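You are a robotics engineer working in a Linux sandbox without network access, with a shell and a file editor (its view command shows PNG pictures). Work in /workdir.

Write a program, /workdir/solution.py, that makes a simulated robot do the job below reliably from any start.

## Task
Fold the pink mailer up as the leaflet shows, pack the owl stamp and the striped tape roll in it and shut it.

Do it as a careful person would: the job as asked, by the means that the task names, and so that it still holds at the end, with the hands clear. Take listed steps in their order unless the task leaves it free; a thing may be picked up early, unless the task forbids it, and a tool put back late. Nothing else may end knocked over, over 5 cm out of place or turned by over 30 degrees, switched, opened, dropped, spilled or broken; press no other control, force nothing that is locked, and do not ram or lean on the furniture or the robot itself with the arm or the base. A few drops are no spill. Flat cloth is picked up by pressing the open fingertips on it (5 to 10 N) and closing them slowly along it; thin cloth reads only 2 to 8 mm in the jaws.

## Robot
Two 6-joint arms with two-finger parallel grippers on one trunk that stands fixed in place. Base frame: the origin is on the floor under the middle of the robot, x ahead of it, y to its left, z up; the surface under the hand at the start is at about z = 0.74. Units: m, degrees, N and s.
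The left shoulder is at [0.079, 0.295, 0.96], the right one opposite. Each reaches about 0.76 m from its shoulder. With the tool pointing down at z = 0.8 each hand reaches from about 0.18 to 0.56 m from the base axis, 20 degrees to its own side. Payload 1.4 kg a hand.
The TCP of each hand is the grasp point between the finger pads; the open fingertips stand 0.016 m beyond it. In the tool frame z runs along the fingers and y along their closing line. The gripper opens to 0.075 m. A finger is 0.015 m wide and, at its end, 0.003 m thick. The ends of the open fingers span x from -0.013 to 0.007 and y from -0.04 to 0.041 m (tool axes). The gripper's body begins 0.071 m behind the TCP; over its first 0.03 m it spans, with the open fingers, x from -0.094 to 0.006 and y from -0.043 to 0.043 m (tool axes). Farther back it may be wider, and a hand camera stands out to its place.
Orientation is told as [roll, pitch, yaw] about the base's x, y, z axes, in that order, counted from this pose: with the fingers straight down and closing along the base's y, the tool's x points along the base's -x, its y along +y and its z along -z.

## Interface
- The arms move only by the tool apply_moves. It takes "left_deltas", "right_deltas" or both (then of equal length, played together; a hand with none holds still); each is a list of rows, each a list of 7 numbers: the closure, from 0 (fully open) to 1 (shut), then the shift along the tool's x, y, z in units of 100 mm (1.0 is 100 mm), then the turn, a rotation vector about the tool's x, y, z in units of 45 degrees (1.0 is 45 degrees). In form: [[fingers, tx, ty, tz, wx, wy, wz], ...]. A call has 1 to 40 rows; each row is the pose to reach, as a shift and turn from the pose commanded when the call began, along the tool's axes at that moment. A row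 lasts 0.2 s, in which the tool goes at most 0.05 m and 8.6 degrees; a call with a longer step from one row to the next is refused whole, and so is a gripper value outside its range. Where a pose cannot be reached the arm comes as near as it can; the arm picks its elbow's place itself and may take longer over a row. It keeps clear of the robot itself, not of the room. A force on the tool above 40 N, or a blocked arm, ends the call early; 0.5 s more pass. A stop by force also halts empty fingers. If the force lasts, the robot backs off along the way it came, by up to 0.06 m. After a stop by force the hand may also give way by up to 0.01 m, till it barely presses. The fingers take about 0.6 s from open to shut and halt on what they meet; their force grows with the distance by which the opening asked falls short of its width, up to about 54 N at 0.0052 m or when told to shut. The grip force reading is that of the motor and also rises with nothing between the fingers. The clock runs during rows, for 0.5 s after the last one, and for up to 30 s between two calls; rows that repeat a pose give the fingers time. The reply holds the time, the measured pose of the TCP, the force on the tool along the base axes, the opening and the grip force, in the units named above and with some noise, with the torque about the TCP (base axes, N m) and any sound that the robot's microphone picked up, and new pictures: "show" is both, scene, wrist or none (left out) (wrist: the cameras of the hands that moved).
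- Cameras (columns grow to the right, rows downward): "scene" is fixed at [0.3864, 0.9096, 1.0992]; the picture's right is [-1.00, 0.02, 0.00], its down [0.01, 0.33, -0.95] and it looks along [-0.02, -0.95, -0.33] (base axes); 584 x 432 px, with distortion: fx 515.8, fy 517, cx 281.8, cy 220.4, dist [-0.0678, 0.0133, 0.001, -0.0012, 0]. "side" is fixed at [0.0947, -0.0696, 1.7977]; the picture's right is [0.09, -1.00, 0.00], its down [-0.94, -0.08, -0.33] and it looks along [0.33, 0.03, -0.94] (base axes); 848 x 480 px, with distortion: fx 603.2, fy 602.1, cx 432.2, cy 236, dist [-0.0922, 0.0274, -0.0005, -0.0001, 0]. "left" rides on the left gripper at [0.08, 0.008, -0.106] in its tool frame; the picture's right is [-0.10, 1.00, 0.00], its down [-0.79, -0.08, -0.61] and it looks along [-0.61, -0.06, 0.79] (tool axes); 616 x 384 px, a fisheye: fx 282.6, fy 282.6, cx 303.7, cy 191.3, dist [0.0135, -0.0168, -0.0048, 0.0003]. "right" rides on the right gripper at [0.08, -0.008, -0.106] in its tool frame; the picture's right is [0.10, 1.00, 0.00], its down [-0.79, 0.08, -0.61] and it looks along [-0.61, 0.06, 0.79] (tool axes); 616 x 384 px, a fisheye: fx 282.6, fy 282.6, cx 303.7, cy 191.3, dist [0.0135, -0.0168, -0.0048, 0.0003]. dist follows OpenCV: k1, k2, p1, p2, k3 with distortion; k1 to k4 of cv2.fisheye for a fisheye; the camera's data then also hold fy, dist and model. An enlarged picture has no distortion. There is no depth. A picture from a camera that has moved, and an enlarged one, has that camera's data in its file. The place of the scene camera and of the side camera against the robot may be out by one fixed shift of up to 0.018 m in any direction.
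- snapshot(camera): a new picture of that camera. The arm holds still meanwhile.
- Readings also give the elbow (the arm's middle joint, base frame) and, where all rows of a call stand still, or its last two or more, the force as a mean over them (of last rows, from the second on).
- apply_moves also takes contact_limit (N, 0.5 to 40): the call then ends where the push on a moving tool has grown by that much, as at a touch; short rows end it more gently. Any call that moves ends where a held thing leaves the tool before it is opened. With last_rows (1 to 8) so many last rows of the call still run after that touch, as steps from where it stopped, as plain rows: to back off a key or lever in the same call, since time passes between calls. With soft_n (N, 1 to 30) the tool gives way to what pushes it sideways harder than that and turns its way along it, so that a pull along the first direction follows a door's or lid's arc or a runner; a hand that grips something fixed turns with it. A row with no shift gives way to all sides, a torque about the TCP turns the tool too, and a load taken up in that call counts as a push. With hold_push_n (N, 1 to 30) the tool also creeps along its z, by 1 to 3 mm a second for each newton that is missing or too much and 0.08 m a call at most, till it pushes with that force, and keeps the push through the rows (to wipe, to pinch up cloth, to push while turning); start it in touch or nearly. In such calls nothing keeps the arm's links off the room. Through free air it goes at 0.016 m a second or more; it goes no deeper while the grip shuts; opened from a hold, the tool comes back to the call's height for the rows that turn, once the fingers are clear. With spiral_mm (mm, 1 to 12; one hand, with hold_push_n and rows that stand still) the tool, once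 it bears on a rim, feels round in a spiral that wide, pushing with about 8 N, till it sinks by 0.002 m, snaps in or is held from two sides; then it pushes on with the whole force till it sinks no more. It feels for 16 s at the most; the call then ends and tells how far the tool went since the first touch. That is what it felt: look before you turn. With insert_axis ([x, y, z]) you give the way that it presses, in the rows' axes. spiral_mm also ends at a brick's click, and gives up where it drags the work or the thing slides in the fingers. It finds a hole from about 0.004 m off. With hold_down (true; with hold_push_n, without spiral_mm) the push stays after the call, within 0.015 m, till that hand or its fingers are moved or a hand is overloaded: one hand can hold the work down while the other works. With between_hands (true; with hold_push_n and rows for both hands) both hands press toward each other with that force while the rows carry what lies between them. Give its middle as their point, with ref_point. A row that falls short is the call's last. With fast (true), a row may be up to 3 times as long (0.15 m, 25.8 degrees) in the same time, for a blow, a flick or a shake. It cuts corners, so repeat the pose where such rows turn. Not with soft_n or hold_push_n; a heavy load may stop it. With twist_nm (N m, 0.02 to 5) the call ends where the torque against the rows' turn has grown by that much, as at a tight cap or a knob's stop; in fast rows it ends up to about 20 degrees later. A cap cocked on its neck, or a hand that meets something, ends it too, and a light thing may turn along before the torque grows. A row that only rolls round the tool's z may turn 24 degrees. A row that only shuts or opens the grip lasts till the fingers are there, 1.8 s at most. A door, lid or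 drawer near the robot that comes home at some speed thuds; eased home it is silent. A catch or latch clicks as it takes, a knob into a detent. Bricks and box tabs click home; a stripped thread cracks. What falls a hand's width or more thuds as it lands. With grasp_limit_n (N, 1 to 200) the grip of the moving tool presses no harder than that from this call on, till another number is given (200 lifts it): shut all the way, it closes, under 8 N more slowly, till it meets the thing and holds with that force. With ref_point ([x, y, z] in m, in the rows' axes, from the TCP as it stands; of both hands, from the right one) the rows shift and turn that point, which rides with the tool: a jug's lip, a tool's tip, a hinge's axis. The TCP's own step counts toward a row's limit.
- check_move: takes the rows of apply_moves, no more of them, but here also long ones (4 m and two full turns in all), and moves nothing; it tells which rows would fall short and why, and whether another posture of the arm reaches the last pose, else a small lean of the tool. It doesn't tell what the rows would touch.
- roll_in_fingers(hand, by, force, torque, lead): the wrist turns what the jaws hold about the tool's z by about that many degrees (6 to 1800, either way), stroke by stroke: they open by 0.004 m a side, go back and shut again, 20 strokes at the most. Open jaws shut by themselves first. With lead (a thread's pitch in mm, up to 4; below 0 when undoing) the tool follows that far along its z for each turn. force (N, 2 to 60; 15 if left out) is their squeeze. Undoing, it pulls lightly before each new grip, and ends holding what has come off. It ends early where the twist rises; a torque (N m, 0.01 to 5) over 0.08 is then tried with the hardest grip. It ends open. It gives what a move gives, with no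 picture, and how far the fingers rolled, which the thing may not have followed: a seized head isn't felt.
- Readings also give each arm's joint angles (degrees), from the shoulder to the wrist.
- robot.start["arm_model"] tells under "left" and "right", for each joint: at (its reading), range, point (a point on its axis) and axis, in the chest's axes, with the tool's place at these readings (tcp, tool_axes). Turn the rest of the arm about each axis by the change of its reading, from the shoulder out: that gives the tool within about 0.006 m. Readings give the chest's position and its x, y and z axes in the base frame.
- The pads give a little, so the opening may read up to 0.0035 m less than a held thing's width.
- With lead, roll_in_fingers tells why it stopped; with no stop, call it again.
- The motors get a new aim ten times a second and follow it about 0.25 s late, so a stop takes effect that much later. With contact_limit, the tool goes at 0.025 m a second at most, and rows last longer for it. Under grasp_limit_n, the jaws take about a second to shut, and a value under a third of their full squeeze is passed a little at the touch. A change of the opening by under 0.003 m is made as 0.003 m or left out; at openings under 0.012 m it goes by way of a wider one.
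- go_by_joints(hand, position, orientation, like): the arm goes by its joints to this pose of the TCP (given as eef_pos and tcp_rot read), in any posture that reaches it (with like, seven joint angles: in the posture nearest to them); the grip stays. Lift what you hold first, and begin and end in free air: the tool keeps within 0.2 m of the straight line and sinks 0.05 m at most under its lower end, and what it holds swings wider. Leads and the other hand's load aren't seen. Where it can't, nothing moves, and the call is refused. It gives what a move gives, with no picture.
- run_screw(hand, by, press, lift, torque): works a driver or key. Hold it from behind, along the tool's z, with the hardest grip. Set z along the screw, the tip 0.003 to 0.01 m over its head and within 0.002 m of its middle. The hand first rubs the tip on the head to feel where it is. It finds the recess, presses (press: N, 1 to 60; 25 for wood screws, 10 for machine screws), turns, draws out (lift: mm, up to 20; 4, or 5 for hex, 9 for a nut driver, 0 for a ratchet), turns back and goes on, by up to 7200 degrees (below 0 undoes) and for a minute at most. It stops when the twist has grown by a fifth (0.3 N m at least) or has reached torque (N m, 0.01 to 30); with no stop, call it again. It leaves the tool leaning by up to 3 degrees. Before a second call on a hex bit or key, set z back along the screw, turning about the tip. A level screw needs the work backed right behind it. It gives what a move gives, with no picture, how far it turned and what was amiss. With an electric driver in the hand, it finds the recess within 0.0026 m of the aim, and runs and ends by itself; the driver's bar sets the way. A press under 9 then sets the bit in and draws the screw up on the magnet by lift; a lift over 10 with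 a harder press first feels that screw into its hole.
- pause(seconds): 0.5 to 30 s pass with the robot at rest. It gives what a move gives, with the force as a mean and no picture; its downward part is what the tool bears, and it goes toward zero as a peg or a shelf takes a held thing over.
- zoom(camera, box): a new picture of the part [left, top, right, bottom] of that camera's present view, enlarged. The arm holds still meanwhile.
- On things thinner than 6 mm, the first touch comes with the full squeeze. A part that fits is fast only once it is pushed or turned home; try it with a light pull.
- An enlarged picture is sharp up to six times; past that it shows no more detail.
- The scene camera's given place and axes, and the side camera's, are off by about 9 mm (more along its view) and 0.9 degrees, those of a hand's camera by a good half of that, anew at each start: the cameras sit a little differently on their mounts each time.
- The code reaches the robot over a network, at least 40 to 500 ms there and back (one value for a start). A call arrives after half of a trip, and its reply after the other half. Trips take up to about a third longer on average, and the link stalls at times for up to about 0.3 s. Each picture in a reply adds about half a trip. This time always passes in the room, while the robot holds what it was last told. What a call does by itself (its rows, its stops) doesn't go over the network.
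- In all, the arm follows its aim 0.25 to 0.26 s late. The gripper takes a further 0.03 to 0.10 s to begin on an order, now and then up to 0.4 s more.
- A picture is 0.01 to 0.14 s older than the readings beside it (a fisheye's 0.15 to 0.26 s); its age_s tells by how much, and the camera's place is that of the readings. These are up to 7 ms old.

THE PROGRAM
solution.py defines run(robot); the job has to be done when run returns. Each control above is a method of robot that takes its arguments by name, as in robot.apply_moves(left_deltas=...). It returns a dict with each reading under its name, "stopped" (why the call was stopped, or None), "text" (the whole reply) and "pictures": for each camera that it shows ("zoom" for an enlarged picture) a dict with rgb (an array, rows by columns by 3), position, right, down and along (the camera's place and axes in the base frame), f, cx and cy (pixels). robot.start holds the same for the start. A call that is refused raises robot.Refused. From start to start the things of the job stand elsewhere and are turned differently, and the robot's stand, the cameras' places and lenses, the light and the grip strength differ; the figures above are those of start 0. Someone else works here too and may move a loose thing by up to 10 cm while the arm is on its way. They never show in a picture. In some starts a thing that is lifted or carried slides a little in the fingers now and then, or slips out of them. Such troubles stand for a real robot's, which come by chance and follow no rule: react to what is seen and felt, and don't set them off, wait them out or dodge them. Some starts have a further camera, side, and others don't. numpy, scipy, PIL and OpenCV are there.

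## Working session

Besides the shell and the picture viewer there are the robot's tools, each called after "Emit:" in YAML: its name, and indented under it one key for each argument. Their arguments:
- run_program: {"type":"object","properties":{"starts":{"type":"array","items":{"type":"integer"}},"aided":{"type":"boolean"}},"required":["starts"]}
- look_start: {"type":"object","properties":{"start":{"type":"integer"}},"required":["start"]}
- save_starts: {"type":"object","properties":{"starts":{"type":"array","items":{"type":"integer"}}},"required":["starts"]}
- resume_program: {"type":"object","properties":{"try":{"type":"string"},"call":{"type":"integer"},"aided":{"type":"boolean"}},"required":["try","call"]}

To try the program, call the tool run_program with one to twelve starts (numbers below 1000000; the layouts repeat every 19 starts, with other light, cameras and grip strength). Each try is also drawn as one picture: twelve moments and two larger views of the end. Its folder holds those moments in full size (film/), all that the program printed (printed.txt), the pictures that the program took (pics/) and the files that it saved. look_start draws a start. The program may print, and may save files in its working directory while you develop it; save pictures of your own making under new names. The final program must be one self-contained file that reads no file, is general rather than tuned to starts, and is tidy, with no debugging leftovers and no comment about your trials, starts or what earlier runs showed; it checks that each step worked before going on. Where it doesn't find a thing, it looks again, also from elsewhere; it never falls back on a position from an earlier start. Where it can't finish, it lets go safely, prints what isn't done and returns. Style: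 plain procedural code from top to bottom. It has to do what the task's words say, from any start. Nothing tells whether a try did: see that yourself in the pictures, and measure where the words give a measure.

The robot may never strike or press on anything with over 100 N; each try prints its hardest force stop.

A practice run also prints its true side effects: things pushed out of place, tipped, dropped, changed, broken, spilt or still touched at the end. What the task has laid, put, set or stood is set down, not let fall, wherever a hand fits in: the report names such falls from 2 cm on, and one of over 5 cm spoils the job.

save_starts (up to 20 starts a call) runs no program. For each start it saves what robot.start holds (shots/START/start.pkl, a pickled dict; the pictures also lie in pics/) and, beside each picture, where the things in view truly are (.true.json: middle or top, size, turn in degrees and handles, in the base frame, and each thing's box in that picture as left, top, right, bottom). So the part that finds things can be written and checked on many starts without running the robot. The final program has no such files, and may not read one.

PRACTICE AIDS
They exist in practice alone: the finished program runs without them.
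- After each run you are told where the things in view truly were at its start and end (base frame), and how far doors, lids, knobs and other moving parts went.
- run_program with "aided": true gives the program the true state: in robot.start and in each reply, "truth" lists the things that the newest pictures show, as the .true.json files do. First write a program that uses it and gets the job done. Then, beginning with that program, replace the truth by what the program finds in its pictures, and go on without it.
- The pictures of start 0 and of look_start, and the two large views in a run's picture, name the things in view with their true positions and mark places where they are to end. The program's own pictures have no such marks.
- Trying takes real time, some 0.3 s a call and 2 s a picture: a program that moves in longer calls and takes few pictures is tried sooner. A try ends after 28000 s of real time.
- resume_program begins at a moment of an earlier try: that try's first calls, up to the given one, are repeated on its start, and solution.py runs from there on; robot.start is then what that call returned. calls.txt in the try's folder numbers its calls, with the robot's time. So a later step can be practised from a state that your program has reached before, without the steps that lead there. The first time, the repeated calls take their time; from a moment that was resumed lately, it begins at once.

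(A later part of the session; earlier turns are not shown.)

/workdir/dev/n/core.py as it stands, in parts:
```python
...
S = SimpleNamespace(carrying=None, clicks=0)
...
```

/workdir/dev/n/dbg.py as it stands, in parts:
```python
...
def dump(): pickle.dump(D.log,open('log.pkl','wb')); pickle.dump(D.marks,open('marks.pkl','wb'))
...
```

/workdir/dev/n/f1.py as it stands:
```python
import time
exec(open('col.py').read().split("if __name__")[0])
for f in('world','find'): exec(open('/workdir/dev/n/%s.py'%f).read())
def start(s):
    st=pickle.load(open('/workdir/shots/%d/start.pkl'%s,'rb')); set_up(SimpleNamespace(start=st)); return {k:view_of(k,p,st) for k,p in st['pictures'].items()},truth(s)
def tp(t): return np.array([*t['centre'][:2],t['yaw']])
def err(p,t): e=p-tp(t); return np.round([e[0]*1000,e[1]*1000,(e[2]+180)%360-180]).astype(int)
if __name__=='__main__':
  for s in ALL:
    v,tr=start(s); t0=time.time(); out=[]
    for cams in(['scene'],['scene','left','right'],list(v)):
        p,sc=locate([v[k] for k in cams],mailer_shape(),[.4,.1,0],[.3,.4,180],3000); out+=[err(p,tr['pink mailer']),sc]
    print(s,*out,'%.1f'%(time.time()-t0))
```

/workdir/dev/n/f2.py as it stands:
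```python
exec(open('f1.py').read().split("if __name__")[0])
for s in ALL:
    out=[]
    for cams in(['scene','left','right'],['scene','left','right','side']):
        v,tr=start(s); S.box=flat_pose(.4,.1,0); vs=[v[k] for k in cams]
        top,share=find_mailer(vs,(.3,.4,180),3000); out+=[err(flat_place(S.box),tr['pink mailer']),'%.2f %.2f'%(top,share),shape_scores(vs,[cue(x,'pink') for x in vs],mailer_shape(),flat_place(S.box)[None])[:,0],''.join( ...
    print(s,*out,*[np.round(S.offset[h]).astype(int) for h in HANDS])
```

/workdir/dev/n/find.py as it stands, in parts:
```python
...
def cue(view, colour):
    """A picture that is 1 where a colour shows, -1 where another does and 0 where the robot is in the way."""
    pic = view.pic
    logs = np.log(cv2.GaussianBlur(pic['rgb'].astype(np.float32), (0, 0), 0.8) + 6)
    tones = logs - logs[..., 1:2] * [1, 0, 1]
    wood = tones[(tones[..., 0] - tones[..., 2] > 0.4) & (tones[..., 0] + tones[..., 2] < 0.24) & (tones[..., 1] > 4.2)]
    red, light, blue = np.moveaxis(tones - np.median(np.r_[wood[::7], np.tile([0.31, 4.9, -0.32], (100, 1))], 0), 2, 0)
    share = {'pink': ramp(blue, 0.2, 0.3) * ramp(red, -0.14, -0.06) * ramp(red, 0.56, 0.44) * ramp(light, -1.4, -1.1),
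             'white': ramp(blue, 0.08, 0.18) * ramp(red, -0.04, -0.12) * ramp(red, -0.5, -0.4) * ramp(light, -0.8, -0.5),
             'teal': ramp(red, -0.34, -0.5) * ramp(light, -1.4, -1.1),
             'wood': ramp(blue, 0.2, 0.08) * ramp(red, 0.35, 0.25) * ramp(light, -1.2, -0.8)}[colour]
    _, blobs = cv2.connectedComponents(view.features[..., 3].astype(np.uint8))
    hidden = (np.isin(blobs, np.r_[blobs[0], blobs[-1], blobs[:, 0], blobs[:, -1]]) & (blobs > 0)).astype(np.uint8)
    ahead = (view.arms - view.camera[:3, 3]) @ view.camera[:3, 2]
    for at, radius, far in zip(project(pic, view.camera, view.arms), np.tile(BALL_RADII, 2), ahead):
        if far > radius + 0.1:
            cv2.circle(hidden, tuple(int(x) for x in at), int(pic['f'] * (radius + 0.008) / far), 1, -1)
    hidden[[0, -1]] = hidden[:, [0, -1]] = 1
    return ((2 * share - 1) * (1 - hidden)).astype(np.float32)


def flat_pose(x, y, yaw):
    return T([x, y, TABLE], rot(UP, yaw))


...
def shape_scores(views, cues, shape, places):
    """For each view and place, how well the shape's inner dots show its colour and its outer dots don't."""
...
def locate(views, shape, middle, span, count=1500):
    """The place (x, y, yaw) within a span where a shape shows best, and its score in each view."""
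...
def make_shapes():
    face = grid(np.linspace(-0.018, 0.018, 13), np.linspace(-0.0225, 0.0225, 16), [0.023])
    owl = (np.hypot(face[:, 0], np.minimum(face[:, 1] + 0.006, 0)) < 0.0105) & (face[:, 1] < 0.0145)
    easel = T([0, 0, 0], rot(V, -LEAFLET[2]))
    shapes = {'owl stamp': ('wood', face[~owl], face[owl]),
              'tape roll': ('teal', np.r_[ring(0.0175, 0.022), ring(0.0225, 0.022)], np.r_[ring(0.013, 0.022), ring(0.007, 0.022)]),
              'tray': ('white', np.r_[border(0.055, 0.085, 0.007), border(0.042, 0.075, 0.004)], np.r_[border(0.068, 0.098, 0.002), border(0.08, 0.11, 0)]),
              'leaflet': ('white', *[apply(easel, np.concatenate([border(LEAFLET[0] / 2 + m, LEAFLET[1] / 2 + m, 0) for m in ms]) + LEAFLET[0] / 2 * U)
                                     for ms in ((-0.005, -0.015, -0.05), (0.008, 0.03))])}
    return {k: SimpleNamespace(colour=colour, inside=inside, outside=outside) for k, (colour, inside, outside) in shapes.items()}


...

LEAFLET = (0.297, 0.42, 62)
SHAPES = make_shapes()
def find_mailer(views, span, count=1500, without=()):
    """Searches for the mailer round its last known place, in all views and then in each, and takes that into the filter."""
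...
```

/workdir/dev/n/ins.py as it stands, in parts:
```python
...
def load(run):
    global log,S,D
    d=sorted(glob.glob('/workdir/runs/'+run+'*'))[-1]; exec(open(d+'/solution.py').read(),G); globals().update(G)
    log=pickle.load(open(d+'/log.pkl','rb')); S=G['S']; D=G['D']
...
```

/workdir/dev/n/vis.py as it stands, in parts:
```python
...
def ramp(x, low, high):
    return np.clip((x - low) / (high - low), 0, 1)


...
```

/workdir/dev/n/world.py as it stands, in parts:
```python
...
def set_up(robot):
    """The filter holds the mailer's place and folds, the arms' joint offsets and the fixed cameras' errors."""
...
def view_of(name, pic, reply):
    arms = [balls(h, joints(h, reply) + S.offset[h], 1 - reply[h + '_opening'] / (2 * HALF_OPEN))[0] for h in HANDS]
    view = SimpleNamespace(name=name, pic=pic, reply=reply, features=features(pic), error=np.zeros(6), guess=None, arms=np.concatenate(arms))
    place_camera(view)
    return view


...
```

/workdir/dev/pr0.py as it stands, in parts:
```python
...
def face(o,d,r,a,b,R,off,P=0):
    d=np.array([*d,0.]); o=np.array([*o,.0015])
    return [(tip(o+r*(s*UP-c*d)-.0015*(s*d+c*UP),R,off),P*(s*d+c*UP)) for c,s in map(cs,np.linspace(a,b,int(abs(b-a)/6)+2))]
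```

```bash
cd /workdir/dev/n; cat > lib.py <<'E'
import sys,pickle,cv2,glob,json,time,numpy as np
for f in('core','model','vis','world','find'): exec(open('/workdir/dev/n/%s.py'%f).read())
np.set_printoptions(precision=2,suppress=True,linewidth=200)
ALL=[*range(19),*range(1019,1038)]
def truth(s):
    tr={}
    for f in glob.glob('/workdir/shots/%d/pics/*.true.json'%s):
        for t in json.load(open(f))['things']: tr[t['name']]=t
    return tr
def start(s):
    st=pickle.load(open('/workdir/shots/%d/start.pkl'%s,'rb')); set_up(SimpleNamespace(start=st)); return {k:view_of(k,p,st) for k,p in st['pictures'].items()},truth(s)
def tp(t): return np.array([*t['centre'][:2],t['yaw']])
def err(p,t): e=p-tp(t); return np.round([e[0]*1000,e[1]*1000,(e[2]+180)%360-180]).astype(int)
E
sed -i "1s/.*/exec(open('lib.py').read())/" f2.py; rm f1.py col.py; python3 f2.py
```

```text
0 [4 0 0] 0.78 0.98 [0.92 0.64 0.04] sl [ 4 -1  0] 0.78 0.97 [0.92 0.64 0.04 0.66] sls [ 0  0  0 -1  2  3] [0 0 0 0 0 0]
1 [-7  2  0] 0.75 0.95 [0.92 0.64 0.74] slr [-6  2  0] 0.75 0.94 [0.92 0.65 0.74 0.54] slrs [-1  1  0  3  0 -2] [ 0  0  1  0 -1  2]
2 [ 2 -1  0] 0.77 0.94 [0.93 0.64 0.75] slr [ 2 -2  0] 0.77 0.90 [0.93 0.64 0.75 0.57] slrs [0 0 0 0 0 0] [0 0 0 0 0 0]
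3 [ 0 -1  0] 0.88 0.93 [0.91 0.63 0.38] slr [ 0 -2  0] 0.88 0.90 [0.91 0.62 0.38 0.52] slrs [0 0 0 1 0 2] [ 0  0  0 -1  1  1]
4 [ 8 -3  1] 0.92 0.94 [0.91 0.61 0.62] slr [ 8 -3  1] 0.92 0.91 [0.91 0.61 0.62 0.48] slrs [ 1 -1  0 -3 -1 -2] [ 0  0  0 -2  2 -2]
5 [ 4 -1  1] 0.84 0.92 [0.93 0.59 0.8 ] slr [ 4 -1  1] 0.84 0.88 [0.93 0.59 0.8  0.36] slrs [ 0  0  0 -2  2  2] [ 0  0  0 -1  1  1]
6 [8 2 0] 0.70 0.94 [0.91 0.67 0.74] slr [8 2 0] 0.89 0.95 [0.91 0.67 0.74 0.88] slrs [ 0 -1  0 -3  0  0] [ 0  0 -1 -1  0  5]
7 [-2 -1  0] 0.88 0.93 [0.85 0.63 0.72] slr [-1 -1  0] 0.88 0.93 [0.85 0.64 0.72 0.58] slrs [ 0  0  0  0  0 -2] [0 0 0 0 1 2]
8 [5 5 0] 0.80 0.94 [0.9  0.69 0.65] slr [5 5 0] 0.80 0.94 [0.9  0.7  0.65 0.84] slrs [-1  0  0  0  1  0] [ 0 -1  0 -3 -2 -2]
9 [-7 -6  0] 0.72 0.82 [0.71 0.07 0.75] sr [-7 -5  0] 0.72 0.81 [0.71 0.08 0.74 0.53] srs [0 0 0 0 0 0] [0 0 0 1 3 0]
10 [-7  3  0] 0.94 0.90 [0.89 0.61 0.78] slr [-7  3  0] 0.94 0.91 [0.9  0.61 0.78 0.7 ] slrs [0 1 0 2 4 2] [1 0 0 0 0 1]
11 [-1  0 -1] 0.85 0.93 [0.93 0.7  0.67] slr [-1 -1 -1] 0.85 0.92 [0.94 0.7  0.66 0.7 ] slrs [ 1  0  0 -1  2 -1] [0 1 0 1 2 5]
12 [-7 -1  0] 0.84 0.91 [0.88 0.72 0.51] slr [-7 -1  0] 0.84 0.91 [0.88 0.73 0.51 0.53] slrs [0 0 0 1 1 2] [ 0  1  0  1  0 -4]
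13 [-11  -8   0] 0.60 0.71 [0.54 0.59 0.12] sl [-11  -8   0] 0.60 0.71 [0.54 0.59 0.12 0.46] sls [ 0  0  0  2 -3  2] [0 0 0 0 0 0]
14 [ 1 -7  0] 0.84 0.83 [0.86 0.23 0.43] sr [ 2 -8  0] 0.84 0.87 [0.85 0.24 0.43 0.64] srs [0 0 0 0 0 0] [ 0  0  0  1 -1 -1]
15 [-11   7   1] 0.91 0.86 [0.84 0.66 0.09] sl [-11   5   1] 0.91 0.89 [0.84 0.66 0.09 0.62] sls [ 0  0  0  2  2 -4] [0 0 0 0 0 0]
16 [-3  1  1] 0.69 0.94 [0.92 0.61 0.63] slr [-3  2  1] 0.69 0.91 [0.92 0.61 0.62 0.68] slrs [ 0  1  0  1  1 -2] [ 0 -1  0 -1  1 -2]
17 [ 7 -1  1] 0.95 0.94 [0.92 0.65 0.45] slr [7 0 1] 0.95 0.87 [0.92 0.65 0.45 0.73] slrs [ 0  0  0 -2  0  1] [ 0  0  0 -2  0  1]
18 [-1  0  0] 0.90 0.83 [0.91 0.55 0.56] slr [-1  0  0] 0.90 0.87 [0.91 0.55 0.57 0.9 ] slrs [ 1  0  0  0 -1 -5] [ 2  0  0 -1  3 -1]
1019 [-5 -2 -1] 0.93 0.90 [0.86 0.69 0.69] slr [-5 -2 -1] 0.93 0.91 [0.86 0.69 0.7  0.44] slrs [0 0 0 1 1 2] [ 0  1  0  1  0 -3]
1020 [-5 -3  1] 0.77 0.89 [0.79 0.6  0.65] slr [-6 -2  1] 0.77 0.85 [0.79 0.6  0.65 0.56] slrs [-1  1  0  2 -3  2] [1 0 0 0 1 1]
1021 [-3 -4  0] 0.84 0.93 [0.92 0.74 0.82] slr [-4 -4  1] 0.84 0.95 [0.92 0.74 0.82 0.64] slrs [ 0  0  0  0 -1 -2] [ 0  0  0  1 -1 -1]
1022 [-11   7   0] 0.78 0.88 [0.89 0.64 0.11] sl [-11   7   0] 0.78 0.90 [0.89 0.64 0.11 0.63] sls [ 0  0  0  2  2 -6] [0 0 0 0 0 0]
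1023 [-7  3  0] 0.78 0.96 [0.89 0.7  0.03] sl [-6  2  0] 0.78 0.94 [0.89 0.69 0.03 0.74] sls [ 0  0  0  1  2 -2] [0 0 0 0 0 0]
1024 [4 0 1] 0.81 0.95 [0.89 0.68 0.46] slr [4 1 1] 0.81 0.87 [0.89 0.67 0.46 0.7 ] slrs [ 0  0  0 -1  0  1] [ 0  0  0 -2 -1  1]
1025 [-2  0  0] 0.90 0.86 [0.92 0.61 0.58] slr [-1  0  0] 0.90 0.86 [0.92 0.61 0.58 0.8 ] slrs [ 1  1  0  0  0 -5] [ 2  0  0 -1  3 -1]
1026 [ 4  3 -1] 0.76 0.96 [0.9  0.62 0.1 ] sl [4 3 0] 0.76 0.96 [0.9  0.61 0.09 0.64] sls [ 0  0  0 -1  2  3] [0 0 0 0 0 0]
1027 [-8  2  0] 0.92 0.95 [0.92 0.64 0.64] slr [-7  3  0] 0.92 0.93 [0.92 0.64 0.64 0.54] slrs [-1  1  0  3  0 -1] [ 0  0  1  0 -1  1]
1028 [2 2 0] 0.81 0.87 [0.77 0.63 0.7 ] slr [2 2 0] 0.81 0.87 [0.77 0.62 0.7  0.67] slrs [0 0 0 0 1 0] [0 0 0 0 0 1]
1029 [-2 -1  0] 0.79 0.96 [0.93 0.61 0.34] sl [-2 -1  0] 0.79 0.89 [0.93 0.61 0.33 0.58] sls [0 0 0 0 0 2] [0 0 0 0 0 0]
1030 [10 -4  0] 0.73 0.87 [0.81 0.58 0.66] slr [ 9 -4  0] 0.73 0.87 [0.81 0.59 0.66 0.42] slrs [ 1  0  0 -3 -1 -2] [ 0  0  0 -2  2 -1]
1031 [ 6 -1  0] 0.67 0.84 [0.77 0.56 0.65] slr [ 6 -1  0] 0.67 0.81 [0.77 0.57 0.65 0.63] slrs [ 0  0  0 -2  2  1] [ 0  0  0 -1  1  2]
1032 [11  0  0] 0.82 0.89 [0.73 0.82 0.84] slr [11  0  0] 0.94 0.91 [0.73 0.82 0.84 0.91] slrs [ 0  0  0 -3 -1 -1] [ 0  0  0 -2 -1  6]
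1033 [-2 -2  0] 0.93 0.92 [0.91 0.62 0.62] slr [-2 -2  0] 0.93 0.92 [0.9  0.61 0.62 0.5 ] slrs [ 0  0  0  0  0 -2] [0 0 0 1 1 1]
1034 [ 3 -1 -1] 0.77 0.96 [0.87 0.16 0.29] s [ 7 -3 -1] 0.78 0.95 [0.87 0.12 0.25 0.77] ss [0 0 0 0 0 0] [0 0 0 0 0 0]
1035 [-5 -2 -1] 0.75 0.91 [0.8  0.71 0.56] slr [-4 -2 -1] 0.75 0.92 [0.8  0.72 0.56 0.5 ] slrs [ 0  1  0  1  1 -4] [1 0 0 1 2 1]
1036 [-7  5  0] 0.93 0.88 [0.93 0.58 0.61] slr [-7  5  0] 0.93 0.89 [0.93 0.58 0.61 0.73] slrs [0 1 0 2 4 1] [1 0 0 0 0 1]
1037 [-2 -2 -1] 0.79 0.93 [0.88 0.68 0.87] slr [-2 -2 -1] 0.79 0.93 [0.88 0.69 0.87 0.75] slrs [ 1  0  0 -1  2 -1] [1 0 0 2 1 4]
```

```bash
cd /workdir/dev/n; cat > f3.py <<'E'
exec(open('lib.py').read())
from scipy.optimize import minimize
for s in (1,4,7,10,13,8):
    v,tr=start(s); S.box=flat_pose(.4,.1,0); vs=list(v.values()); find_mailer(vs,(.3,.4,180),3000); vs=[v['scene'],v['side']]
    p,sc=locate(vs,SHAPES['leaflet'],(.7,.15,0),(.2,.35,45),2000)
    cues=[cv2.GaussianBlur(cue(x,'white'),(0,0),1.5) for x in vs]
    def f(x):
        global LEAFLET; LEAFLET=(x[3]/100,x[4]/100,x[5]); return -shape_scores(vs,cues,make_shapes()['leaflet'],np.array([[x[0]/100,x[1]/100,x[2]]])).sum()
    r=minimize(f,[p[0]*100,p[1]*100,p[2],29.7,42,62],method='Powell'); print(s,p,sc,r.x,round(r.fun,2))
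E
python3 f3.py
```

```text
1 [0.7  0.24 3.12] [0.54 0.6 ] [69.35 24.76  1.64 30.04 42.05 59.44] -1.18
4 [  0.71   0.14 -10.64] [0.73 0.77] [ 71.02  14.09 -10.67  30.01  42.    60.41] -1.45
7 [ 0.68  0.15 -7.63] [0.71 0.76] [67.89 15.27 -7.98 30.01 41.78 60.4 ] -1.44
10 [ 0.64  0.17 -5.53] [0.63 0.72] [63.8  17.31 -5.66 30.21 41.81 59.8 ] -1.41
13 [ 0.62  0.3  11.83] [0.55 0.69] [61.04 30.24 11.51 30.3  41.87 60.16] -1.31
8 [ 0.71  0.07 -0.04] [0.47 0.58] [70.54  6.88  0.05 30.61 41.86 60.75] -1.11
```

```bash
cd /workdir/dev/n; sed -i 's/LEAFLET = (0.297, 0.42, 62)/LEAFLET = (0.3, 0.42, 60)/' find.py; cat > f3.py <<'E'
exec(open('lib.py').read())
out={}
for s in ALL:
    v,tr=start(s); S.box=flat_pose(.4,.1,0); vs=[v[k] for k in('scene','left','right')]; find_mailer(vs,(.3,.4,180),3000); good=[x for x in vs if x.guess is not None]
    t0=time.time(); p,sc=locate(good,SHAPES['leaflet'],(.7,.15,0),(.2,.35,45),2000); row=[p,sc]; out[s]={'leaflet':p,'box':tp(tr['pink mailer'])}
    a,b=tr.get('owl stamp'),tr.get('striped tape roll')
    q,sc=locate(good,SHAPES['tray'],(.42,-.12,0),(.28,.3,90),5000); row+=[np.round((q[:2]-(tp(a)+tp(b))[:2]/2)*1000) if a and b else q,round(q[2]),sc]; out[s]['tray']=q
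    for k,t in(('tape roll',b),('owl stamp',a)):
        r,sc=locate(good,SHAPES[k],q,(.15,.15,180),3000); row+=[err(r,t) if t else r,sc]; out[s][k]=r
    if s<19 or s>1030: print(s,*row,'%.1f'%(time.time()-t0))
pickle.dump(out,open('rooms.pkl','wb'))
E
python3 f3.py
```

```text
0 [ 0.63  0.09 -9.04] [0.58 0.35] [4. 2.] -12 [0.77 0.91] [  4   3 141] [0.55 0.92] [39  7 89] [0.57 0.52] 0.5
1 [0.69 0.25 2.  ] [0.56 0.28 0.11] [-7.  2.] -50 [0.69 0.76 0.86] [  -8    5 -126] [0.55 0.81 0.09] [ -8   4 177] [0.25 0.41 0.48] 0.8
2 [0.59 0.17 7.4 ] [0.32 0.32 0.39] [ 2. -2.] 79 [0.77 0.9  0.79] [  1   0 -89] [0.53 0.95 1.  ] [36  1 92] [0.57 0.39 0.45] 0.7
3 [ 0.63  0.06 13.98] [0.37 0.1  0.45] [1. 2.] -42 [0.8  0.91 0.89] [ 1  2 26] [0.57 0.85 0.95] [0 3 0] [0.42 0.53 0.61] 0.7
4 [  0.71   0.14 -10.67] [0.78 0.12 0.27] [10.  2.] 7 [0.71 0.92 0.74] [  11    3 -108] [0.38 0.65 0.08] [37 46 84] [0.24 0.34 0.52] 0.8
5 [ 0.65  0.16 11.66] [0.23 0.13 0.52] [8. 2.] 49 [0.51 0.77 0.76] [  8   2 160] [0.34 0.9  0.98] [8 2 1] [0.02 0.54 0.63] 0.8
6 [0.76 0.14 1.2 ] [0.57 0.08 0.41] [8. 4.] -21 [0.82 0.94 0.93] [  7   5 -28] [0.53 0.67 0.99] [  37   -4 -179] [0.57 0.48 0.35] 0.8
7 [ 0.68  0.15 -7.83] [0.74 0.11 0.26] [-1. -0.] -58 [0.74 0.96 0.89] [ -2   2 111] [0.5  0.88 0.96] [-30 -17  91] [0.53 0.57 0.23] 0.8
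8 [ 0.71  0.1  -4.07] [0.49 0.09 0.47] [8. 7.] -43 [0.6  0.61 0.32] [  6  11 -58] [0.41 0.82 0.06] [-33  40  -9] [0.22 0.24 0.21] 0.8
9 [ 0.6   0.09 -1.93] [0.56 0.35] [-4. -5.] 76 [0.52 0.7 ] [-5 -3 85] [0.49 0.99] [ -5  -4 179] [0.44 0.68] 0.5
10 [ 0.64  0.17 -4.87] [0.67 0.08 0.39] [-3.  3.] 74 [0.7  0.85 0.86] [  -4    5 -161] [0.56 0.94 0.99] [ 27  35 -82] [0.43 0.47 0.57] 0.8
11 [ 0.65  0.1  -4.16] [0.63 0.07 0.46] [-5. -3.] -58 [0.73 0.61 0.76] [  -7   -1 -155] [0.5  0.9  0.97] [ 25 -15 176] [-0.09  0.51  0.43] 0.8
12 [0.66 0.12 2.28] [0.63 0.25 0.15] [-7. -1.] -32 [0.78 0.77 0.46] [-8  1 17] [0.6  0.86 0.  ] [ 19 -14 177] [0.01 0.6  0.58] 0.7
13 [ 0.61  0.3  12.21] [0.58 0.18] [-11.  -7.] -47 [0.45 0.84] [-13  -5 -16] [0.37 0.84] [ -7 -41 172] [0.14 0.64] 0.5
14 [ 0.77  0.09 -9.82] [0.57 0.31] [-1. -6.] 58 [0.62 0.47] [ -3  -6 -57] [0.4  0.87] [36 82 73] [0.27 0.33] 0.5
15 [0.79 0.19 6.94] [0.73 0.09] [-10.   8.] -63 [0.77 0.72] [ -10   11 -176] [0.34 0.79] [-33 -21  86] [0.53 0.57] 0.5
16 [  0.62   0.23 -12.57] [0.67 0.12 0.61] [-2.  1.] -70 [0.78 0.94 0.81] [ -2   4 154] [0.52 0.75 0.6 ] [-43  18  80] [0.54 0.45 0.38] 0.7
17 [0.59 0.14 6.27] [0.33 0.26 0.55] [8. 1.] 82 [0.75 0.9  0.96] [   8    1 -121] [0.62 0.85 0.88] [-29   8 -91] [0.52 0.36 0.48] 0.7
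18 [  0.8    0.22 -10.99] [0.72 0.18 0.28] [-0.  3.] 20 [0.74 0.82 0.64] [0 3 0] [0.41 0.37 0.  ] [33 16 88] [0.22 0.43 0.44] 0.6
1031 [ 0.65  0.16 10.53] [0.5  0.11 0.5 ] [6. 1.] 49 [0.63 0.76 0.56] [  4   2 -52] [0.57 0.94 1.  ] [-13 -24 176] [0.52 0.37 0.  ] 0.7
1032 [ 0.76  0.14 -0.03] [0.55 0.26 0.72] [9. 3.] -21 [0.52 0.39 0.86] [7 1 3] [0.28 0.   0.97] [  40    8 -176] [-0.02  0.53  0.45] 0.6
1033 [ 0.67  0.15 -7.26] [0.66 0.11 0.2 ] [-1. -0.] -58 [0.7  0.94 0.78] [ -2   1 145] [0.47 0.93 0.65] [-30 -17  92] [0.34 0.61 0.26] 0.6
1034 [ 0.7   0.05 -0.75] [0.74] [-1.  1.] -46 [0.68] [-3  4  4] [0.41] [-49  14  64] [0.53] 0.2
1035 [ 0.6   0.09 -2.44] [0.51 0.13 0.44] [-6.  1.] 73 [0.62 0.8  0.86] [ -7   1 -34] [0.53 0.89 0.97] [ -6   2 179] [0.05 0.49 0.6 ] 0.7
1036 [ 0.77 -0.08 -4.37] [0.58 0.08 0.03] [-4.  4.] 73 [0.64 0.76 0.68] [ -5   7 123] [0.49 0.93 0.97] [ 25  40 -84] [0.36 0.51 0.54] 0.7
1037 [ 0.64  0.11 -3.76] [0.58 0.09 0.45] [-2. -2.] -59 [0.76 0.57 0.6 ] [  -5   -1 -177] [0.56 0.79 0.01] [ 29  20 -99] [0.7  0.01 0.12] 0.7
```

```bash
cd /workdir/dev/n; python3 - <<'E'
s=open('find.py').read()
s=s.replace("""    share = {'pink'""","""    ink = ramp(cv2.morphologyEx(light, cv2.MORPH_BLACKHAT, np.ones((45, 45))), 0.45, 0.8) * ramp(np.abs(red), 0.45, 0.35)
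    timber = ramp(blue, 0.2, 0.08) * ramp(red, 0.35, 0.25) * ramp(light, -1.2, -0.8)
    share = {'pink'""")
s=s.replace("""             'wood': ramp(blue, 0.2, 0.08) * ramp(red, 0.35, 0.25) * ramp(light, -1.2, -0.8)}[colour]""","""             'wood': timber,
             'wood against ink': (1 - ink) * (1 + timber) / 2}[colour]""")
s=s.replace("'owl stamp': ('wood', face[~owl], face[owl])","'owl stamp': ('wood against ink', face[~owl], face[owl & ~eyes])")
s=s.replace("    easel =","    eyes = np.abs(face[:, 1] - 0.008) < 0.004\n    easel =")
open('find.py','w').write(s)
E
sed -i 's/(.2,.35,45),2000/(.2,.35,35),6000/; s/(.15,.15,180),3000/(.15,.15,180),8000/; s/print(s,\*row/print(s,*row[:2],*row[-2:]/' f3.py; python3 f3.py
```

```text
0 [ 0.63  0.09 -9.12] [0.58 0.34] [5 2 4] [0.37 0.7 ] 0.9
1 [0.69 0.25 2.21] [0.56 0.29 0.11] [-7  2 -1] [0.52 0.68 0.74] 1.3
2 [0.59 0.17 7.34] [0.32 0.32 0.39] [2 0 0] [0.59 0.76 0.86] 1.2
3 [ 0.63  0.06 13.88] [0.37 0.1  0.45] [1 2 0] [0.68 0.77 0.8 ] 1.4
4 [  0.71   0.14 -10.71] [0.78 0.12 0.26] [10  3 -1] [0.67 0.77 0.05] 1.3
5 [ 0.65  0.16 11.66] [0.23 0.13 0.52] [8 0 2] [0.06 0.73 0.81] 1.3
6 [0.76 0.14 1.19] [0.57 0.08 0.41] [7 3 0] [0.64 0.69 0.85] 1.4
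7 [ 0.68  0.15 -7.82] [0.74 0.11 0.26] [0 0 1] [0.62 0.72 0.84] 1.4
8 [ 0.7   0.1  -4.24] [0.49 0.09 0.48] [7 9 4] [0.04 0.64 0.  ] 1.3
9 [ 0.6   0.09 -1.83] [0.56 0.35] [-5 -4  1] [0.54 0.81] 0.8
10 [ 0.64  0.17 -4.89] [0.68 0.09 0.39] [-4  6 -1] [0.48 0.65 0.73] 1.4
11 [ 0.65  0.1  -4.13] [0.63 0.07 0.47] [-6 -2  0] [0.59 0.81 0.72] 1.3
12 [0.66 0.12 2.23] [0.63 0.25 0.15] [-7  1 -1] [0.64 0.73 0.65] 1.2
13 [ 0.61  0.3  12.12] [0.58 0.18] [-13  -7  -1] [0.13 0.71] 1.0
14 [ 0.77  0.09 -9.75] [0.57 0.31] [ 7 48 76] [0.24 0.33] 0.8
15 [0.79 0.19 7.12] [0.72 0.1 ] [-8  9  0] [0.62 0.75] 1.0
16 [  0.62   0.23 -12.67] [0.67 0.12 0.61] [-2  2 -4] [0.55 0.62 0.63] 1.4
17 [0.59 0.14 6.25] [0.33 0.26 0.55] [ 7  1 -1] [0.56 0.79 0.77] 1.3
18 [  0.8    0.22 -11.04] [0.71 0.18 0.28] [0 3 1] [0.53 0.5  0.74] 1.3
1031 [ 0.65  0.16 10.44] [0.5  0.12 0.5 ] [6 0 1] [0.63 0.83 0.06] 1.2
1032 [ 0.76  0.15 -0.12] [0.55 0.27 0.72] [ 7  2 -1] [-0.01  0.13  0.62] 1.2
1033 [ 0.67  0.15 -7.27] [0.66 0.11 0.2 ] [-1  0 -2] [0.58 0.75 0.14] 1.3
1034 [ 0.71  0.05 -0.73] [0.74] [ -11   -8 -175] [0.32] 0.6
1035 [ 0.6   0.09 -2.3 ] [0.51 0.13 0.44] [-6  0  0] [0.44 0.74 0.78] 1.4
1036 [ 0.76 -0.08 -4.41] [0.59 0.08 0.03] [-5  7  5] [0.42 0.7  0.69] 1.2
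1037 [ 0.65  0.11 -4.26] [0.58 0.09 0.46] [-4  0 -4] [0.67 0.63 0.13] 1.3
```

```bash
cd /workdir/dev/n; cat > f4.py <<'E'
exec(open('lib.py').read())
ims=[]
for s in (1036,1034):
    v,tr=start(s)
    for k in ('scene','right'):
        x=v[k]; row=[x.pic['rgb'][...,::-1]]+[np.dstack([(cue(x,c)*127+128).astype(np.uint8)]*3) for c in('white','pink','wood')]
        ims.append(np.hstack([cv2.resize(r,(400,270)) for r in row]))
cv2.imwrite('/workdir/m.png',np.vstack(ims))
E
python3 f4.py
```

```text
(no output)
```

View /workdir/m.png

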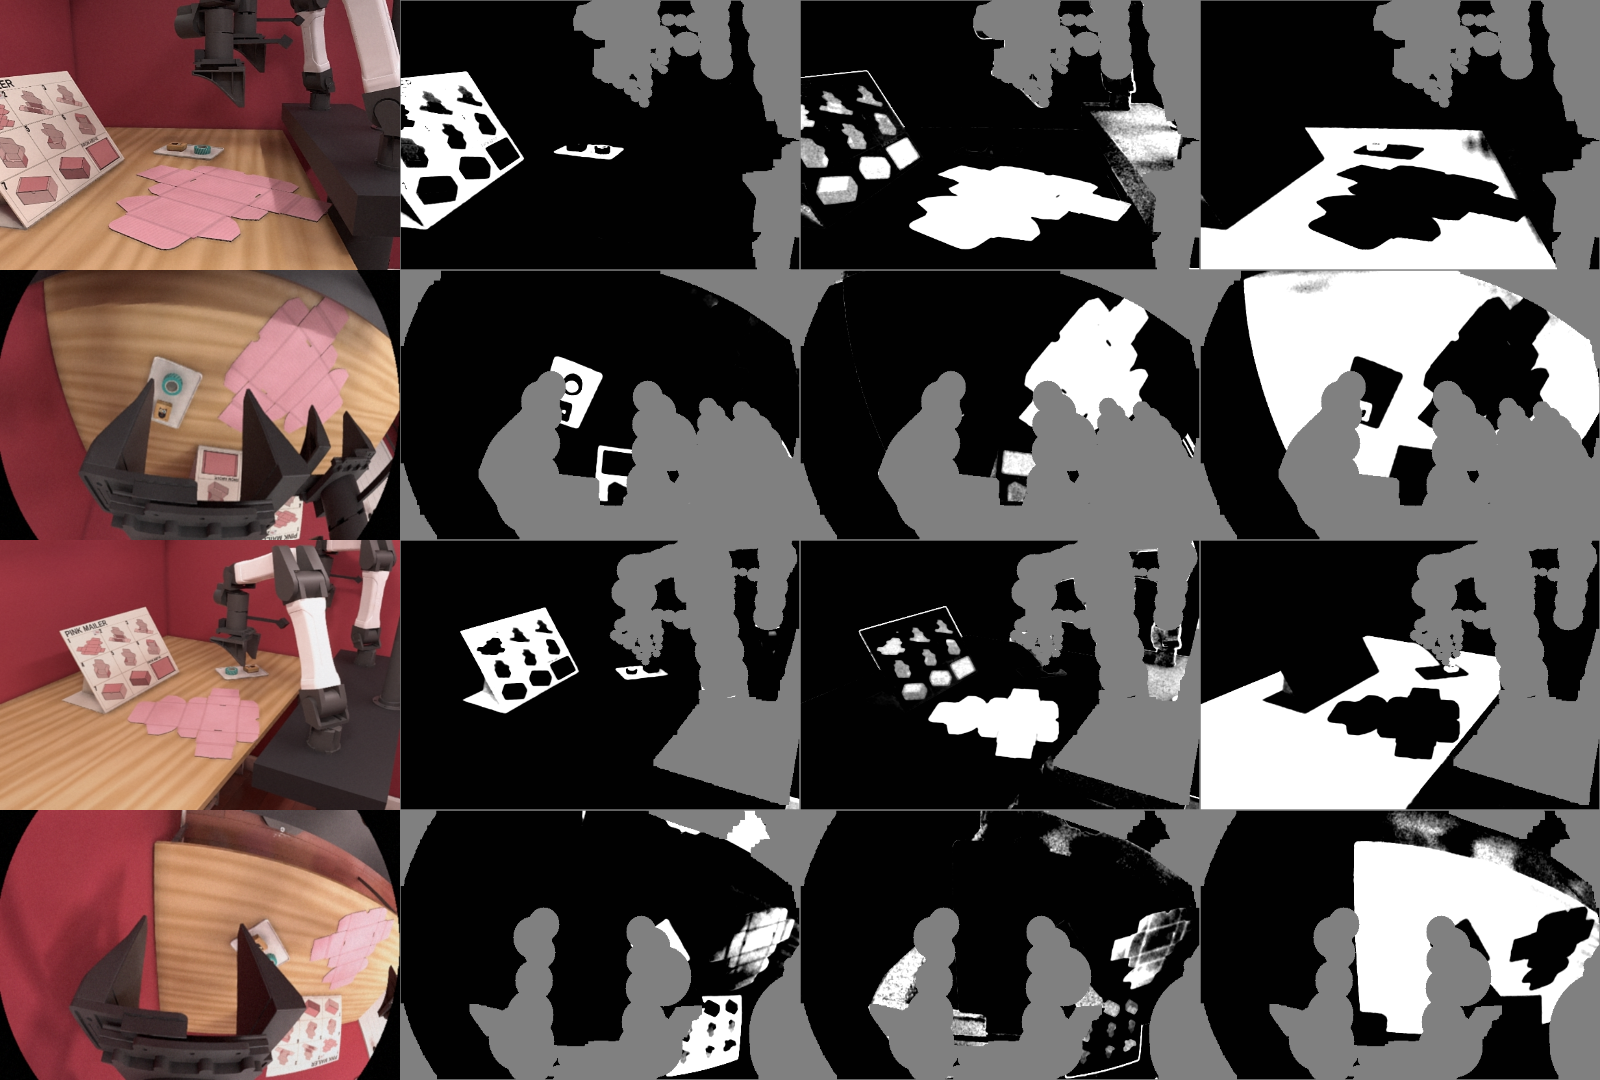

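```bash
cd /workdir/runs; grep -v "^     " 029*/printed.txt | cut -c1-170 | sed -n 1,60p | grep -v "^truly" | tail -32; grep -h " go " 020*/printed.txt 022*/printed.txt 029*/printed.txt 031*/printed.txt 033*/printed.txt 03[4-9]*/printed.txt 040*/printed.txt 041*/printed.txt | awk '!s[$0]++' | cut -c1-130
```

```text
131 see right 0.76  t317 box 412,110,-114,0 fw=14 lbe=101.3 lwt=0.5 liw=16.8 rbe=102.4 rwt=-0.6 riw=16.7
136 hold t327 r[43.2 31 -0.4] F[0.4 0.1 -15.7] o29.9 box 412,110,-114,0
  go left room 17/16 [-5 37 162 -56 60 77] sweep_ways front wall [-0.045 -0 -0] 45 -15 90 134
138 see left 0.76  t333 box 412,110,-114,0
141 t [-45 -113 14] t338 l[-45.4 -112 14.1] F[1.2 2.4 -2.3] o0.0 box 412,110,-114,0
142 t [-45 -111 22] t340 l[-46 -110.5 21.5] F[1.4 4.2 -1] o0.0 box 412,110,-114,0 fw=17.8
143 t [-45 -108 30] t341 l[-46.3 -106.4 30.9] F[1.9 5.8 -1.2] o0.0 box 412,110,-114,0 fw=27.1
144 t [-45 -103 37] t342 l[-46.1 -102.9 36.8] F[2 5.2 -1.2] o0.0 box 412,110,-114,0 fw=33.4
145 t [-45 -98 43] t343 l[-45.9 -99 41.3] F[1.6 4.7 -0.3] o0.0 box 412,109,-114,0 fw=38.4
146 t [-45 -92 49] t344 l[-45.9 -92.4 48.5] F[1.7 4.7 -0.3] o0.0 box 412,109,-114,0 fw=47.2
147 t [-45 -79 43] t346 l[-43.6 -76.2 45.1] F[0.5 3.8 1.7] o0.0 box 413,109,-114,0 fw=57.4
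148 t [-45 -73 46] t347 l[-45.1 -72.1 46.6] F[0.3 3.6 1.3] o0.0 box 414,109,-115,0 fw=61.1
149 t [-45 -67 49] t348 l[-45.8 -65.9 49.1] F[0.2 3.2 1.1] o0.0 box 414,109,-115,0 fw=68.6
150 t [-45 -61 50] t349 l[-47.1 -59.4 51.2] F[1 3.5 0.4] o0.0 box 414,109,-115,0 fw=75.7
151 t [-45 -54 51] t350 l[-48.6 -53.5 51.6] F[1.9 5.1 -1.3] o0.0 box 414,109,-115,0 fw=82.8
152 t [-45 -48 51] t352 l[-46.4 -47.7 51.3] F[2.3 5.1 -2] o0.0 box 414,109,-115,0 fw=89.4
153 t [-45 -41 50] t353 l[-40.7 -44.6 47.1] F[1 3.6 -0.9] o0.0 box 414,109,-115,0 fw=93.6
154 t [-45 -35 48] t354 l[-41.6 -38.2 46.3] F[0.9 4.5 -1.9] o0.0 box 414,109,-115,0 fw=101.3
155 t [-45 -29 46] t355 l[-42.1 -33.5 42.4] F[0.7 4.8 -2.5] o0.0 box 414,109,-115,0 fw=109.1
156 t [-45 -23 42] t356 l[-43.1 -26.7 39.1] F[0.4 4.5 -2.6] o0.0 box 414,109,-115,0 fw=119.5
157 t [-45 -18 38] t357 l[-42.7 -22.5 35.3] F[0.5 5 -3.3] o0.0 box 414,109,-115,0 fw=128.1
158 hard [-45 -15 35] t360 l[-44.7 -18.9 30.2] F[0.5 4.1 -8.1] o0.0 r[42.6 37.2 0.8] F[0.3 0.1 -15.8] o29.9 box 414,109,-115,0 fw=136.6 lfe=-3.7 rfe=-3.7
159 hard [-45 -12 32] t362 l[-43.8 -16.9 27.9] F[1 5.3 -11.1] o0.0 r[42.6 37.2 0.7] F[0.3 0.1 -15.8] o29.9 box 414,109,-115,0 fw=140.7 lfe=-11.8 rfe=-11.8
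160 hard [-45 -10 28] t363 l[-43.4 -15.3 26.3] F[1.9 7.3 -13.2] o0.0 r[42.5 37.3 0.7] F[0.3 0.1 -15.8] o29.9 box 414,109,-115,0 fw=143.8 lfe=-19.5 rfe=-19.5
161 hard [-45 -8 25] t365 l[-43.4 -14.1 24.4] F[2.9 9.4 -15.4] o0.0 r[42.5 37.3 0.7] F[0.3 0.1 -15.8] o29.9 box 414,109,-115,0 fw=147.2 lfe=-27.9 rfe=-27.9
162 hard [-45 -6 21] t366 l[-43.1 -12.7 22.8] F[3.7 11.4 -17.7] o0.0 r[42.6 37.4 0.7] F[0.3 0 -15.8] o29.9 box 414,109,-115,0 fw=149.8 lfe=-38.6 rfe=-38.6
163 hard [-45 -5 17] t367 l[-43.2 -11.1 20.1] F[3.7 11.4 -17.8] o0.0 r[42.6 37.4 0.7] F[0.3 0 -15.8] o29.9 box 415,109,-115,0 fw=154.6 lfe=-54.5 rfe=-56.3
164 wait t383 l[-43.1 -10.1 19.9] F[3.2 10.4 -16.8] o0.0 box 415,109,-115,0 fw=155.1 rfe=-59.1
165 wait t399 l[-43.1 -9.4 19.7] F[2.9 9.9 -16.2] o0.0 box 416,108,-116,0 lfe=-55.2
166 back t405 l[-49.2 -106.1 101.5] F[-0.4 -1.2 1.3] o0.0 box 416,108,-116,0 fw=92.9 lfe=-30.6 rfe=-33.1
169 see left,scene 0.58  t409 box 416,108,-116,0
169 == MARK fsw cpu2 t409 box 416,108,-116,0 fw=92.9 lfe=-30.6 lbe=101.1 liw=16.8 rfe=-33.1 rbe=102.3 riw=16.7
  go left room 35/35 [25 53 79 48 90 10] drag_ways [1 0 0] 1 0
  go right room 26/26 [57 45 99 6 86 -13] flip_ways front wall [0.045 0 0] -1 -30 0.008
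  go left room 27/27 [11 58 69 43 85 -7] flip_ways left back ear [0 0.078 0] -1 -10 0.008
  go left room 27/27 [39 66 54 52 97 18] flip_ways right back ear [0 0.078 0] 1 10 0.008
  go left room 23/23 [0 50 87 44 87 -19] flip_ways left inner wall [-0 -0.028 -0] -1 0 0.01
  go left room 23/23 [51 60 67 55 93 31] flip_ways right inner wall [-0 -0.028 -0] 1 0 0.01
  go right room 40/21 [38 61 65 28 74 -29] press_ways [0.03 0.083 0] [0 1 0] 0.4 1 30 17
  go left room 21/21 [-6 73 51 59 53 29] sweep_ways left back ear [0 0.078 0] 35 15 30 172
  go left room 33/25 [20 57 69 53 70 -89] press_ways [-0.03 0.083 0] [0 1 0] 0.4 -1 -20 17
  go right room 25/25 [20 48 108 -8 57 49] sweep_ways right back ear [0 0.078 0] 45 0 -90 172
  go right room 7/7 [48 71 42 59 108 65] press_ways [0.03 0.028 0] [1 0 0] 0.0 1 20 17
  go left room 18/7 [-2 27 163 -39 66 79] sweep_ways front wall [-0.035 -0 -0] 35 -15 90 160
  go left room 60/60 [20 50 80 35 101 -2] carry_ways left back ear [0 0.078 0] -1 15
  go right room 18/18 [45 64 56 53 109 69] press_ways [0.04 0.028 0] [1 0 0] 0.6 1 20 17
  go left room 22/18 [-2 28 156 -31 64 74] sweep_ways front wall [-0.04 -0 -0] 35 -15 90 150
  go right room 29/29 [57 39 100 10 95 -13] clamp_ways front wall [0.04 0 0] -1 30 8
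  go left room 30/29 [-12 42 108 41 60 47] curl_ways left front ear 0.086 0.033 -1 30
  go left room 11/11 [7 29 119 26 72 71] clamp_ways front wall [-0.04 -0 -0] -1 -15 8
  go right room 11/11 [60 26 138 -30 94 -12] curl_ways right front ear 0.086 0.033 1 45
  go right room 16/16 [42 71 43 62 99 66] press_ways [0.04 0.032 0] [1 0 0] 0.6 1 10 17
  go left room 17/16 [-5 37 162 -56 60 77] sweep_ways front wall [-0.045 -0 -0] 45 -15 90 134
  go right room 28/26 [49 41 94 16 79 -12] clamp_ways front wall [0.04 0 0] -1 30 8 84
  go left room 26/26 [-8 45 98 57 67 54] curl_ways left front ear 0.086 0.033 -1 30
  go left room 28/24 [15 36 101 52 61 -102] clamp_ways front wall [-0.04 -0 -0] 1 -30 8 84
  go right room 24/24 [54 25 134 -22 80 -6] curl_ways right front ear 0.086 0.033 1 45
  go left room 13/13 [11 42 97 58 47 -110] clamp_ways front wall [-0.022 -0 -0] 1 -45 12 84
  go right room 25/13 [57 27 119 5 84 -5] curl_ways right front ear 0.086 0.033 1 30
  go left room 36/20 [7 53 79 48 90 72] press_ways [-0.12 0.02 0] [0 1 0] 0.6 1 0 6
  go right room 20/20 [28 57 69 46 77 53] raise_ways right 5 76 60
  go right room 16/16 [26 77 31 77 67 42] raise_ways right 44 76 87
  go left room 24/16 [-14 50 100 3 44 -14] side_ways left [0 0.02 0] -1 -45 30
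  go left room 35/16 [-13 56 79 41 52 -30] side_ways left [-0 -0.014 -0] -1 -25 30
  go left room 44/44 [10 37 93 50 90 75] press_ways [-0.083 -0.02 0.064] [0 1 0] 0.75 1 0 15
  go right room 52/52 [53 56 63 46 86 -10] carry_ways front wall [0.025 0 0] -1 15
  go left room 15/12 [28 25 158 -61 112 14] clamp_ways left outer wall [0 0.02 0] -1 60 10
  go right room 12/12 [19 28 146 -33 77 34] side_ways right [0 0 0] 1 30 30
  go left room 48/48 [45 38 90 46 83 -46] press_ways [0.083 -0.025 0.064] [0 1 0] 0.75 -1 -10 15
  go right room 57/15 [35 36 71 44 55 -44] clamp_ways tuck flap [0.04 0 0] 1 -45 2 180
  go left room 15/15 [-6 43 79 63 60 81] curl_ways left lid wing 0.174 0.038 -1 30
  go left room 27/19 [10 25 90 59 60 100] clamp_ways tuck flap [0 0 0] 1 30 2 180
  go right room 19/19 [20 36 95 16 36 -51] curl_ways right lid wing 0.174 0.038 1 60
```

```bash
cd /workdir/runs; sed -n '/side_ways/,$p' 040*/printed.txt | cut -c1-150 | grep -v " t \[" | head -40; echo; cat 039*/printed.txt | cut -c1-170 | tail -14; ls -la --time-style=full-iso 04[6-9]*/printed.txt 04[6-9]*/solution.py 050*/printed.txt 050*/solution.py
```

```text
  go right room 12/12 [19 28 146 -33 77 34] side_ways right [0 0 0] 1 30 30
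374 see right 0.73  t798 box 373,102,-91,0
   MSG 408 ['stopped in row 2 (right hand): the held thing left the tool; the commanded pose is now the measured one']
409 scrape [64 0 14] g4.1 t858 r[57.2 3.6 20.1] F[0.7 0.7 -2.2] o26.0 box 372,106,-91,0 rbe=91 rwt=90.5 riw=71.7
   MSG 410 ['stopped in row 2 (right hand): the held thing left the tool; the commanded pose is now the measured one']
411 scrape [69 0 13] g1.8 t860 r[60.1 5.3 21.7] F[0.8 0.6 -2.2] o20.9 box 373,108,-91,0 rfe=89.4 rbe=89.4 row=89 rwt=82.4 riw=84.9
412 scrape [75 0 13] g0.3 t862 r[67.2 6.2 19.2] F[0.8 -0.2 -1.2] o15.4 box 373,108,-90,0 row=89.7 rwt=69.7 riw=106.6
413 scrape [81 0 13] g3.9 t864 r[69.9 9.1 20.9] F[0.8 -0.5 -1.3] o10.1 box 373,108,-91,0 riw=109.3
414 slide 9.8 4 g5.0 t865 r[74.7 8.6 19.5] F[-0.3 0.9 -6.7] o10.3 box 373,108,-91,0
415 slide 9.8 7 g3.8 t867 r[74.8 7.6 17] F[0.1 0.7 -8.7] o10.1 box 373,108,-91,0
   MSG 416 ['heard: click', 'stopped in row 3 (right hand): the held thing left the tool; the commanded pose is now the measured one']
418 slide 9.8 10 g0.6 t871 r[74.4 2.5 7.2] F[1.3 -0 -7.6] o9.7 box 374,109,-90,0 liw=89.2 rwt=82 riw=98.3
   box moved [-6 0.9] 1.0
423 see right,scene 0.63  t880 box 374,108,-90,0 low=89.6 lwt=90.3 riw=97.5
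423 == MARK sd2 cpu9 t880 box 374,108,-90,0 fw=90.6 bw=87.5 lfe=89.6 lbe=89.7 low=89.6 lwt=90.3 liw=89.1 llw=1 rfe=89.5 rbe=89.5 row=89.6 rwt=81.8 riw
  go left room 48/48 [45 38 90 46 83 -46] press_ways [0.083 -0.025 0.064] [0 1 0] 0.75 -1 -10 15
426 see left 0.78  t896 box 374,108,-90,0 bw=89.3
430 hold t904 l[81.4 -28.2 64.1] F[-0.6 0.4 -11.1] o18.9 box 374,108,-90,0 rwt=94.6 riw=84.7
431 == MARK top2 cpu14 t906 box 374,108,-90,0 fw=90.6 bw=89.4 lfe=89.6 lbe=89.7 low=89.6 lwt=90.3 liw=89.1 llw=1 rfe=89.5 rbe=89.5 row=89.6 rwt=94.6 r

336 == MARK seat2 cpu0 t712 box 411,111,-113,0 fw=91 bw=87.3 lfe=89.7 lbe=89.8 low=89.6 lwt=80.7 liw=98.6 llw=1.1 rfe=90.7 rbe=76.6 riw=16.6
337 open t714 l[-78.7 -9.8 18.9] F[-0.1 -0 0.1] o22.5 box 411,111,-113,0
338 up t716 l[-79.2 -10.7 90.4] F[-0 -0.6 1.9] o22.5 box 411,111,-113,0
340 see left,scene 0.68  t716 box 411,111,-113,0
340 == MARK rel cpu1 t716 box 411,111,-113,0 fw=91 bw=87.3 lfe=89.7 lbe=89.8 low=89.6 lwt=80.7 liw=98.6 llw=1.1 rfe=90.7 rbe=76.5 riw=16.6
0.0020416942501550878
  go left room 44/44 [10 37 93 50 90 75] press_ways [-0.083 -0.02 0.064] [0 1 0] 0.75 1 0 15
342 see left 0.70  t722 box 411,111,-113,0
345 hold t728 l[-83.4 -19.9 62.8] F[0.7 -0.9 -14.8] o18.4 box 411,111,-113,0 lwt=90.6 liw=88.7
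346 pressed t730 l[-81.3 -19.7 106.5] F[-0.3 -0.2 1.9] o18.4 box 411,111,-113,0
346 == MARK top cpu1 t730 box 411,111,-113,0 fw=91 bw=87.5 lfe=89.7 lbe=89.8 low=89.6 lwt=90.6 liw=88.7 llw=1.1 rfe=90.7 rbe=76.6 riw=16.6
   box moved [1.3 -8.1] 2.0
350 see right,scene 0.74  t736 box 403,113,-115,0 l=-1 rbe=82.6 rlw=-1.4
350 == MARK rel2 cpu1 t736 box 403,113,-115,0 fw=91 bw=87.5 l=-1 lfe=89.7 lbe=89.9 low=89.6 lwt=90.6 liw=88.7 llw=1.1 rfe=90.5 rbe=82.6 riw=16.6 rlw=-1.4
-rw-r--r-- 1 agent agent  2299 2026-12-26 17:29:26.988954564 +0000 046_start6/printed.txt
-rw-r--r-- 1 agent agent 90232 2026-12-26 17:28:21.577184546 +0000 046_start6/solution.py
-rw-r--r-- 1 agent agent  1986 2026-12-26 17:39:36.821013058 +0000 047_start6/printed.txt
-rw-r--r-- 1 agent agent 87063 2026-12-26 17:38:21.473043099 +0000 047_start6/solution.py
-rw-r--r-- 1 agent agent  1356 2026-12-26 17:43:46.495384206 +0000 048_start6/printed.txt
-rw-r--r-- 1 agent agent 87164 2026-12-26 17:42:44.896820388 +0000 048_start6/solution.py
-rw-r--r-- 1 agent agent  1593 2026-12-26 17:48:06.808995492 +0000 049_start6/printed.txt
-rw-r--r-- 1 agent agent 90090 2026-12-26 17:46:12.218416690 +0000 049_start6/solution.py
-rw-r--r-- 1 agent agent  2378 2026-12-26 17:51:14.633793015 +0000 050_start6/printed.txt
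-rw-r--r-- 1 agent agent 89559 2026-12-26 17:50:14.432509143 +0000 050_start6/solution.py
```

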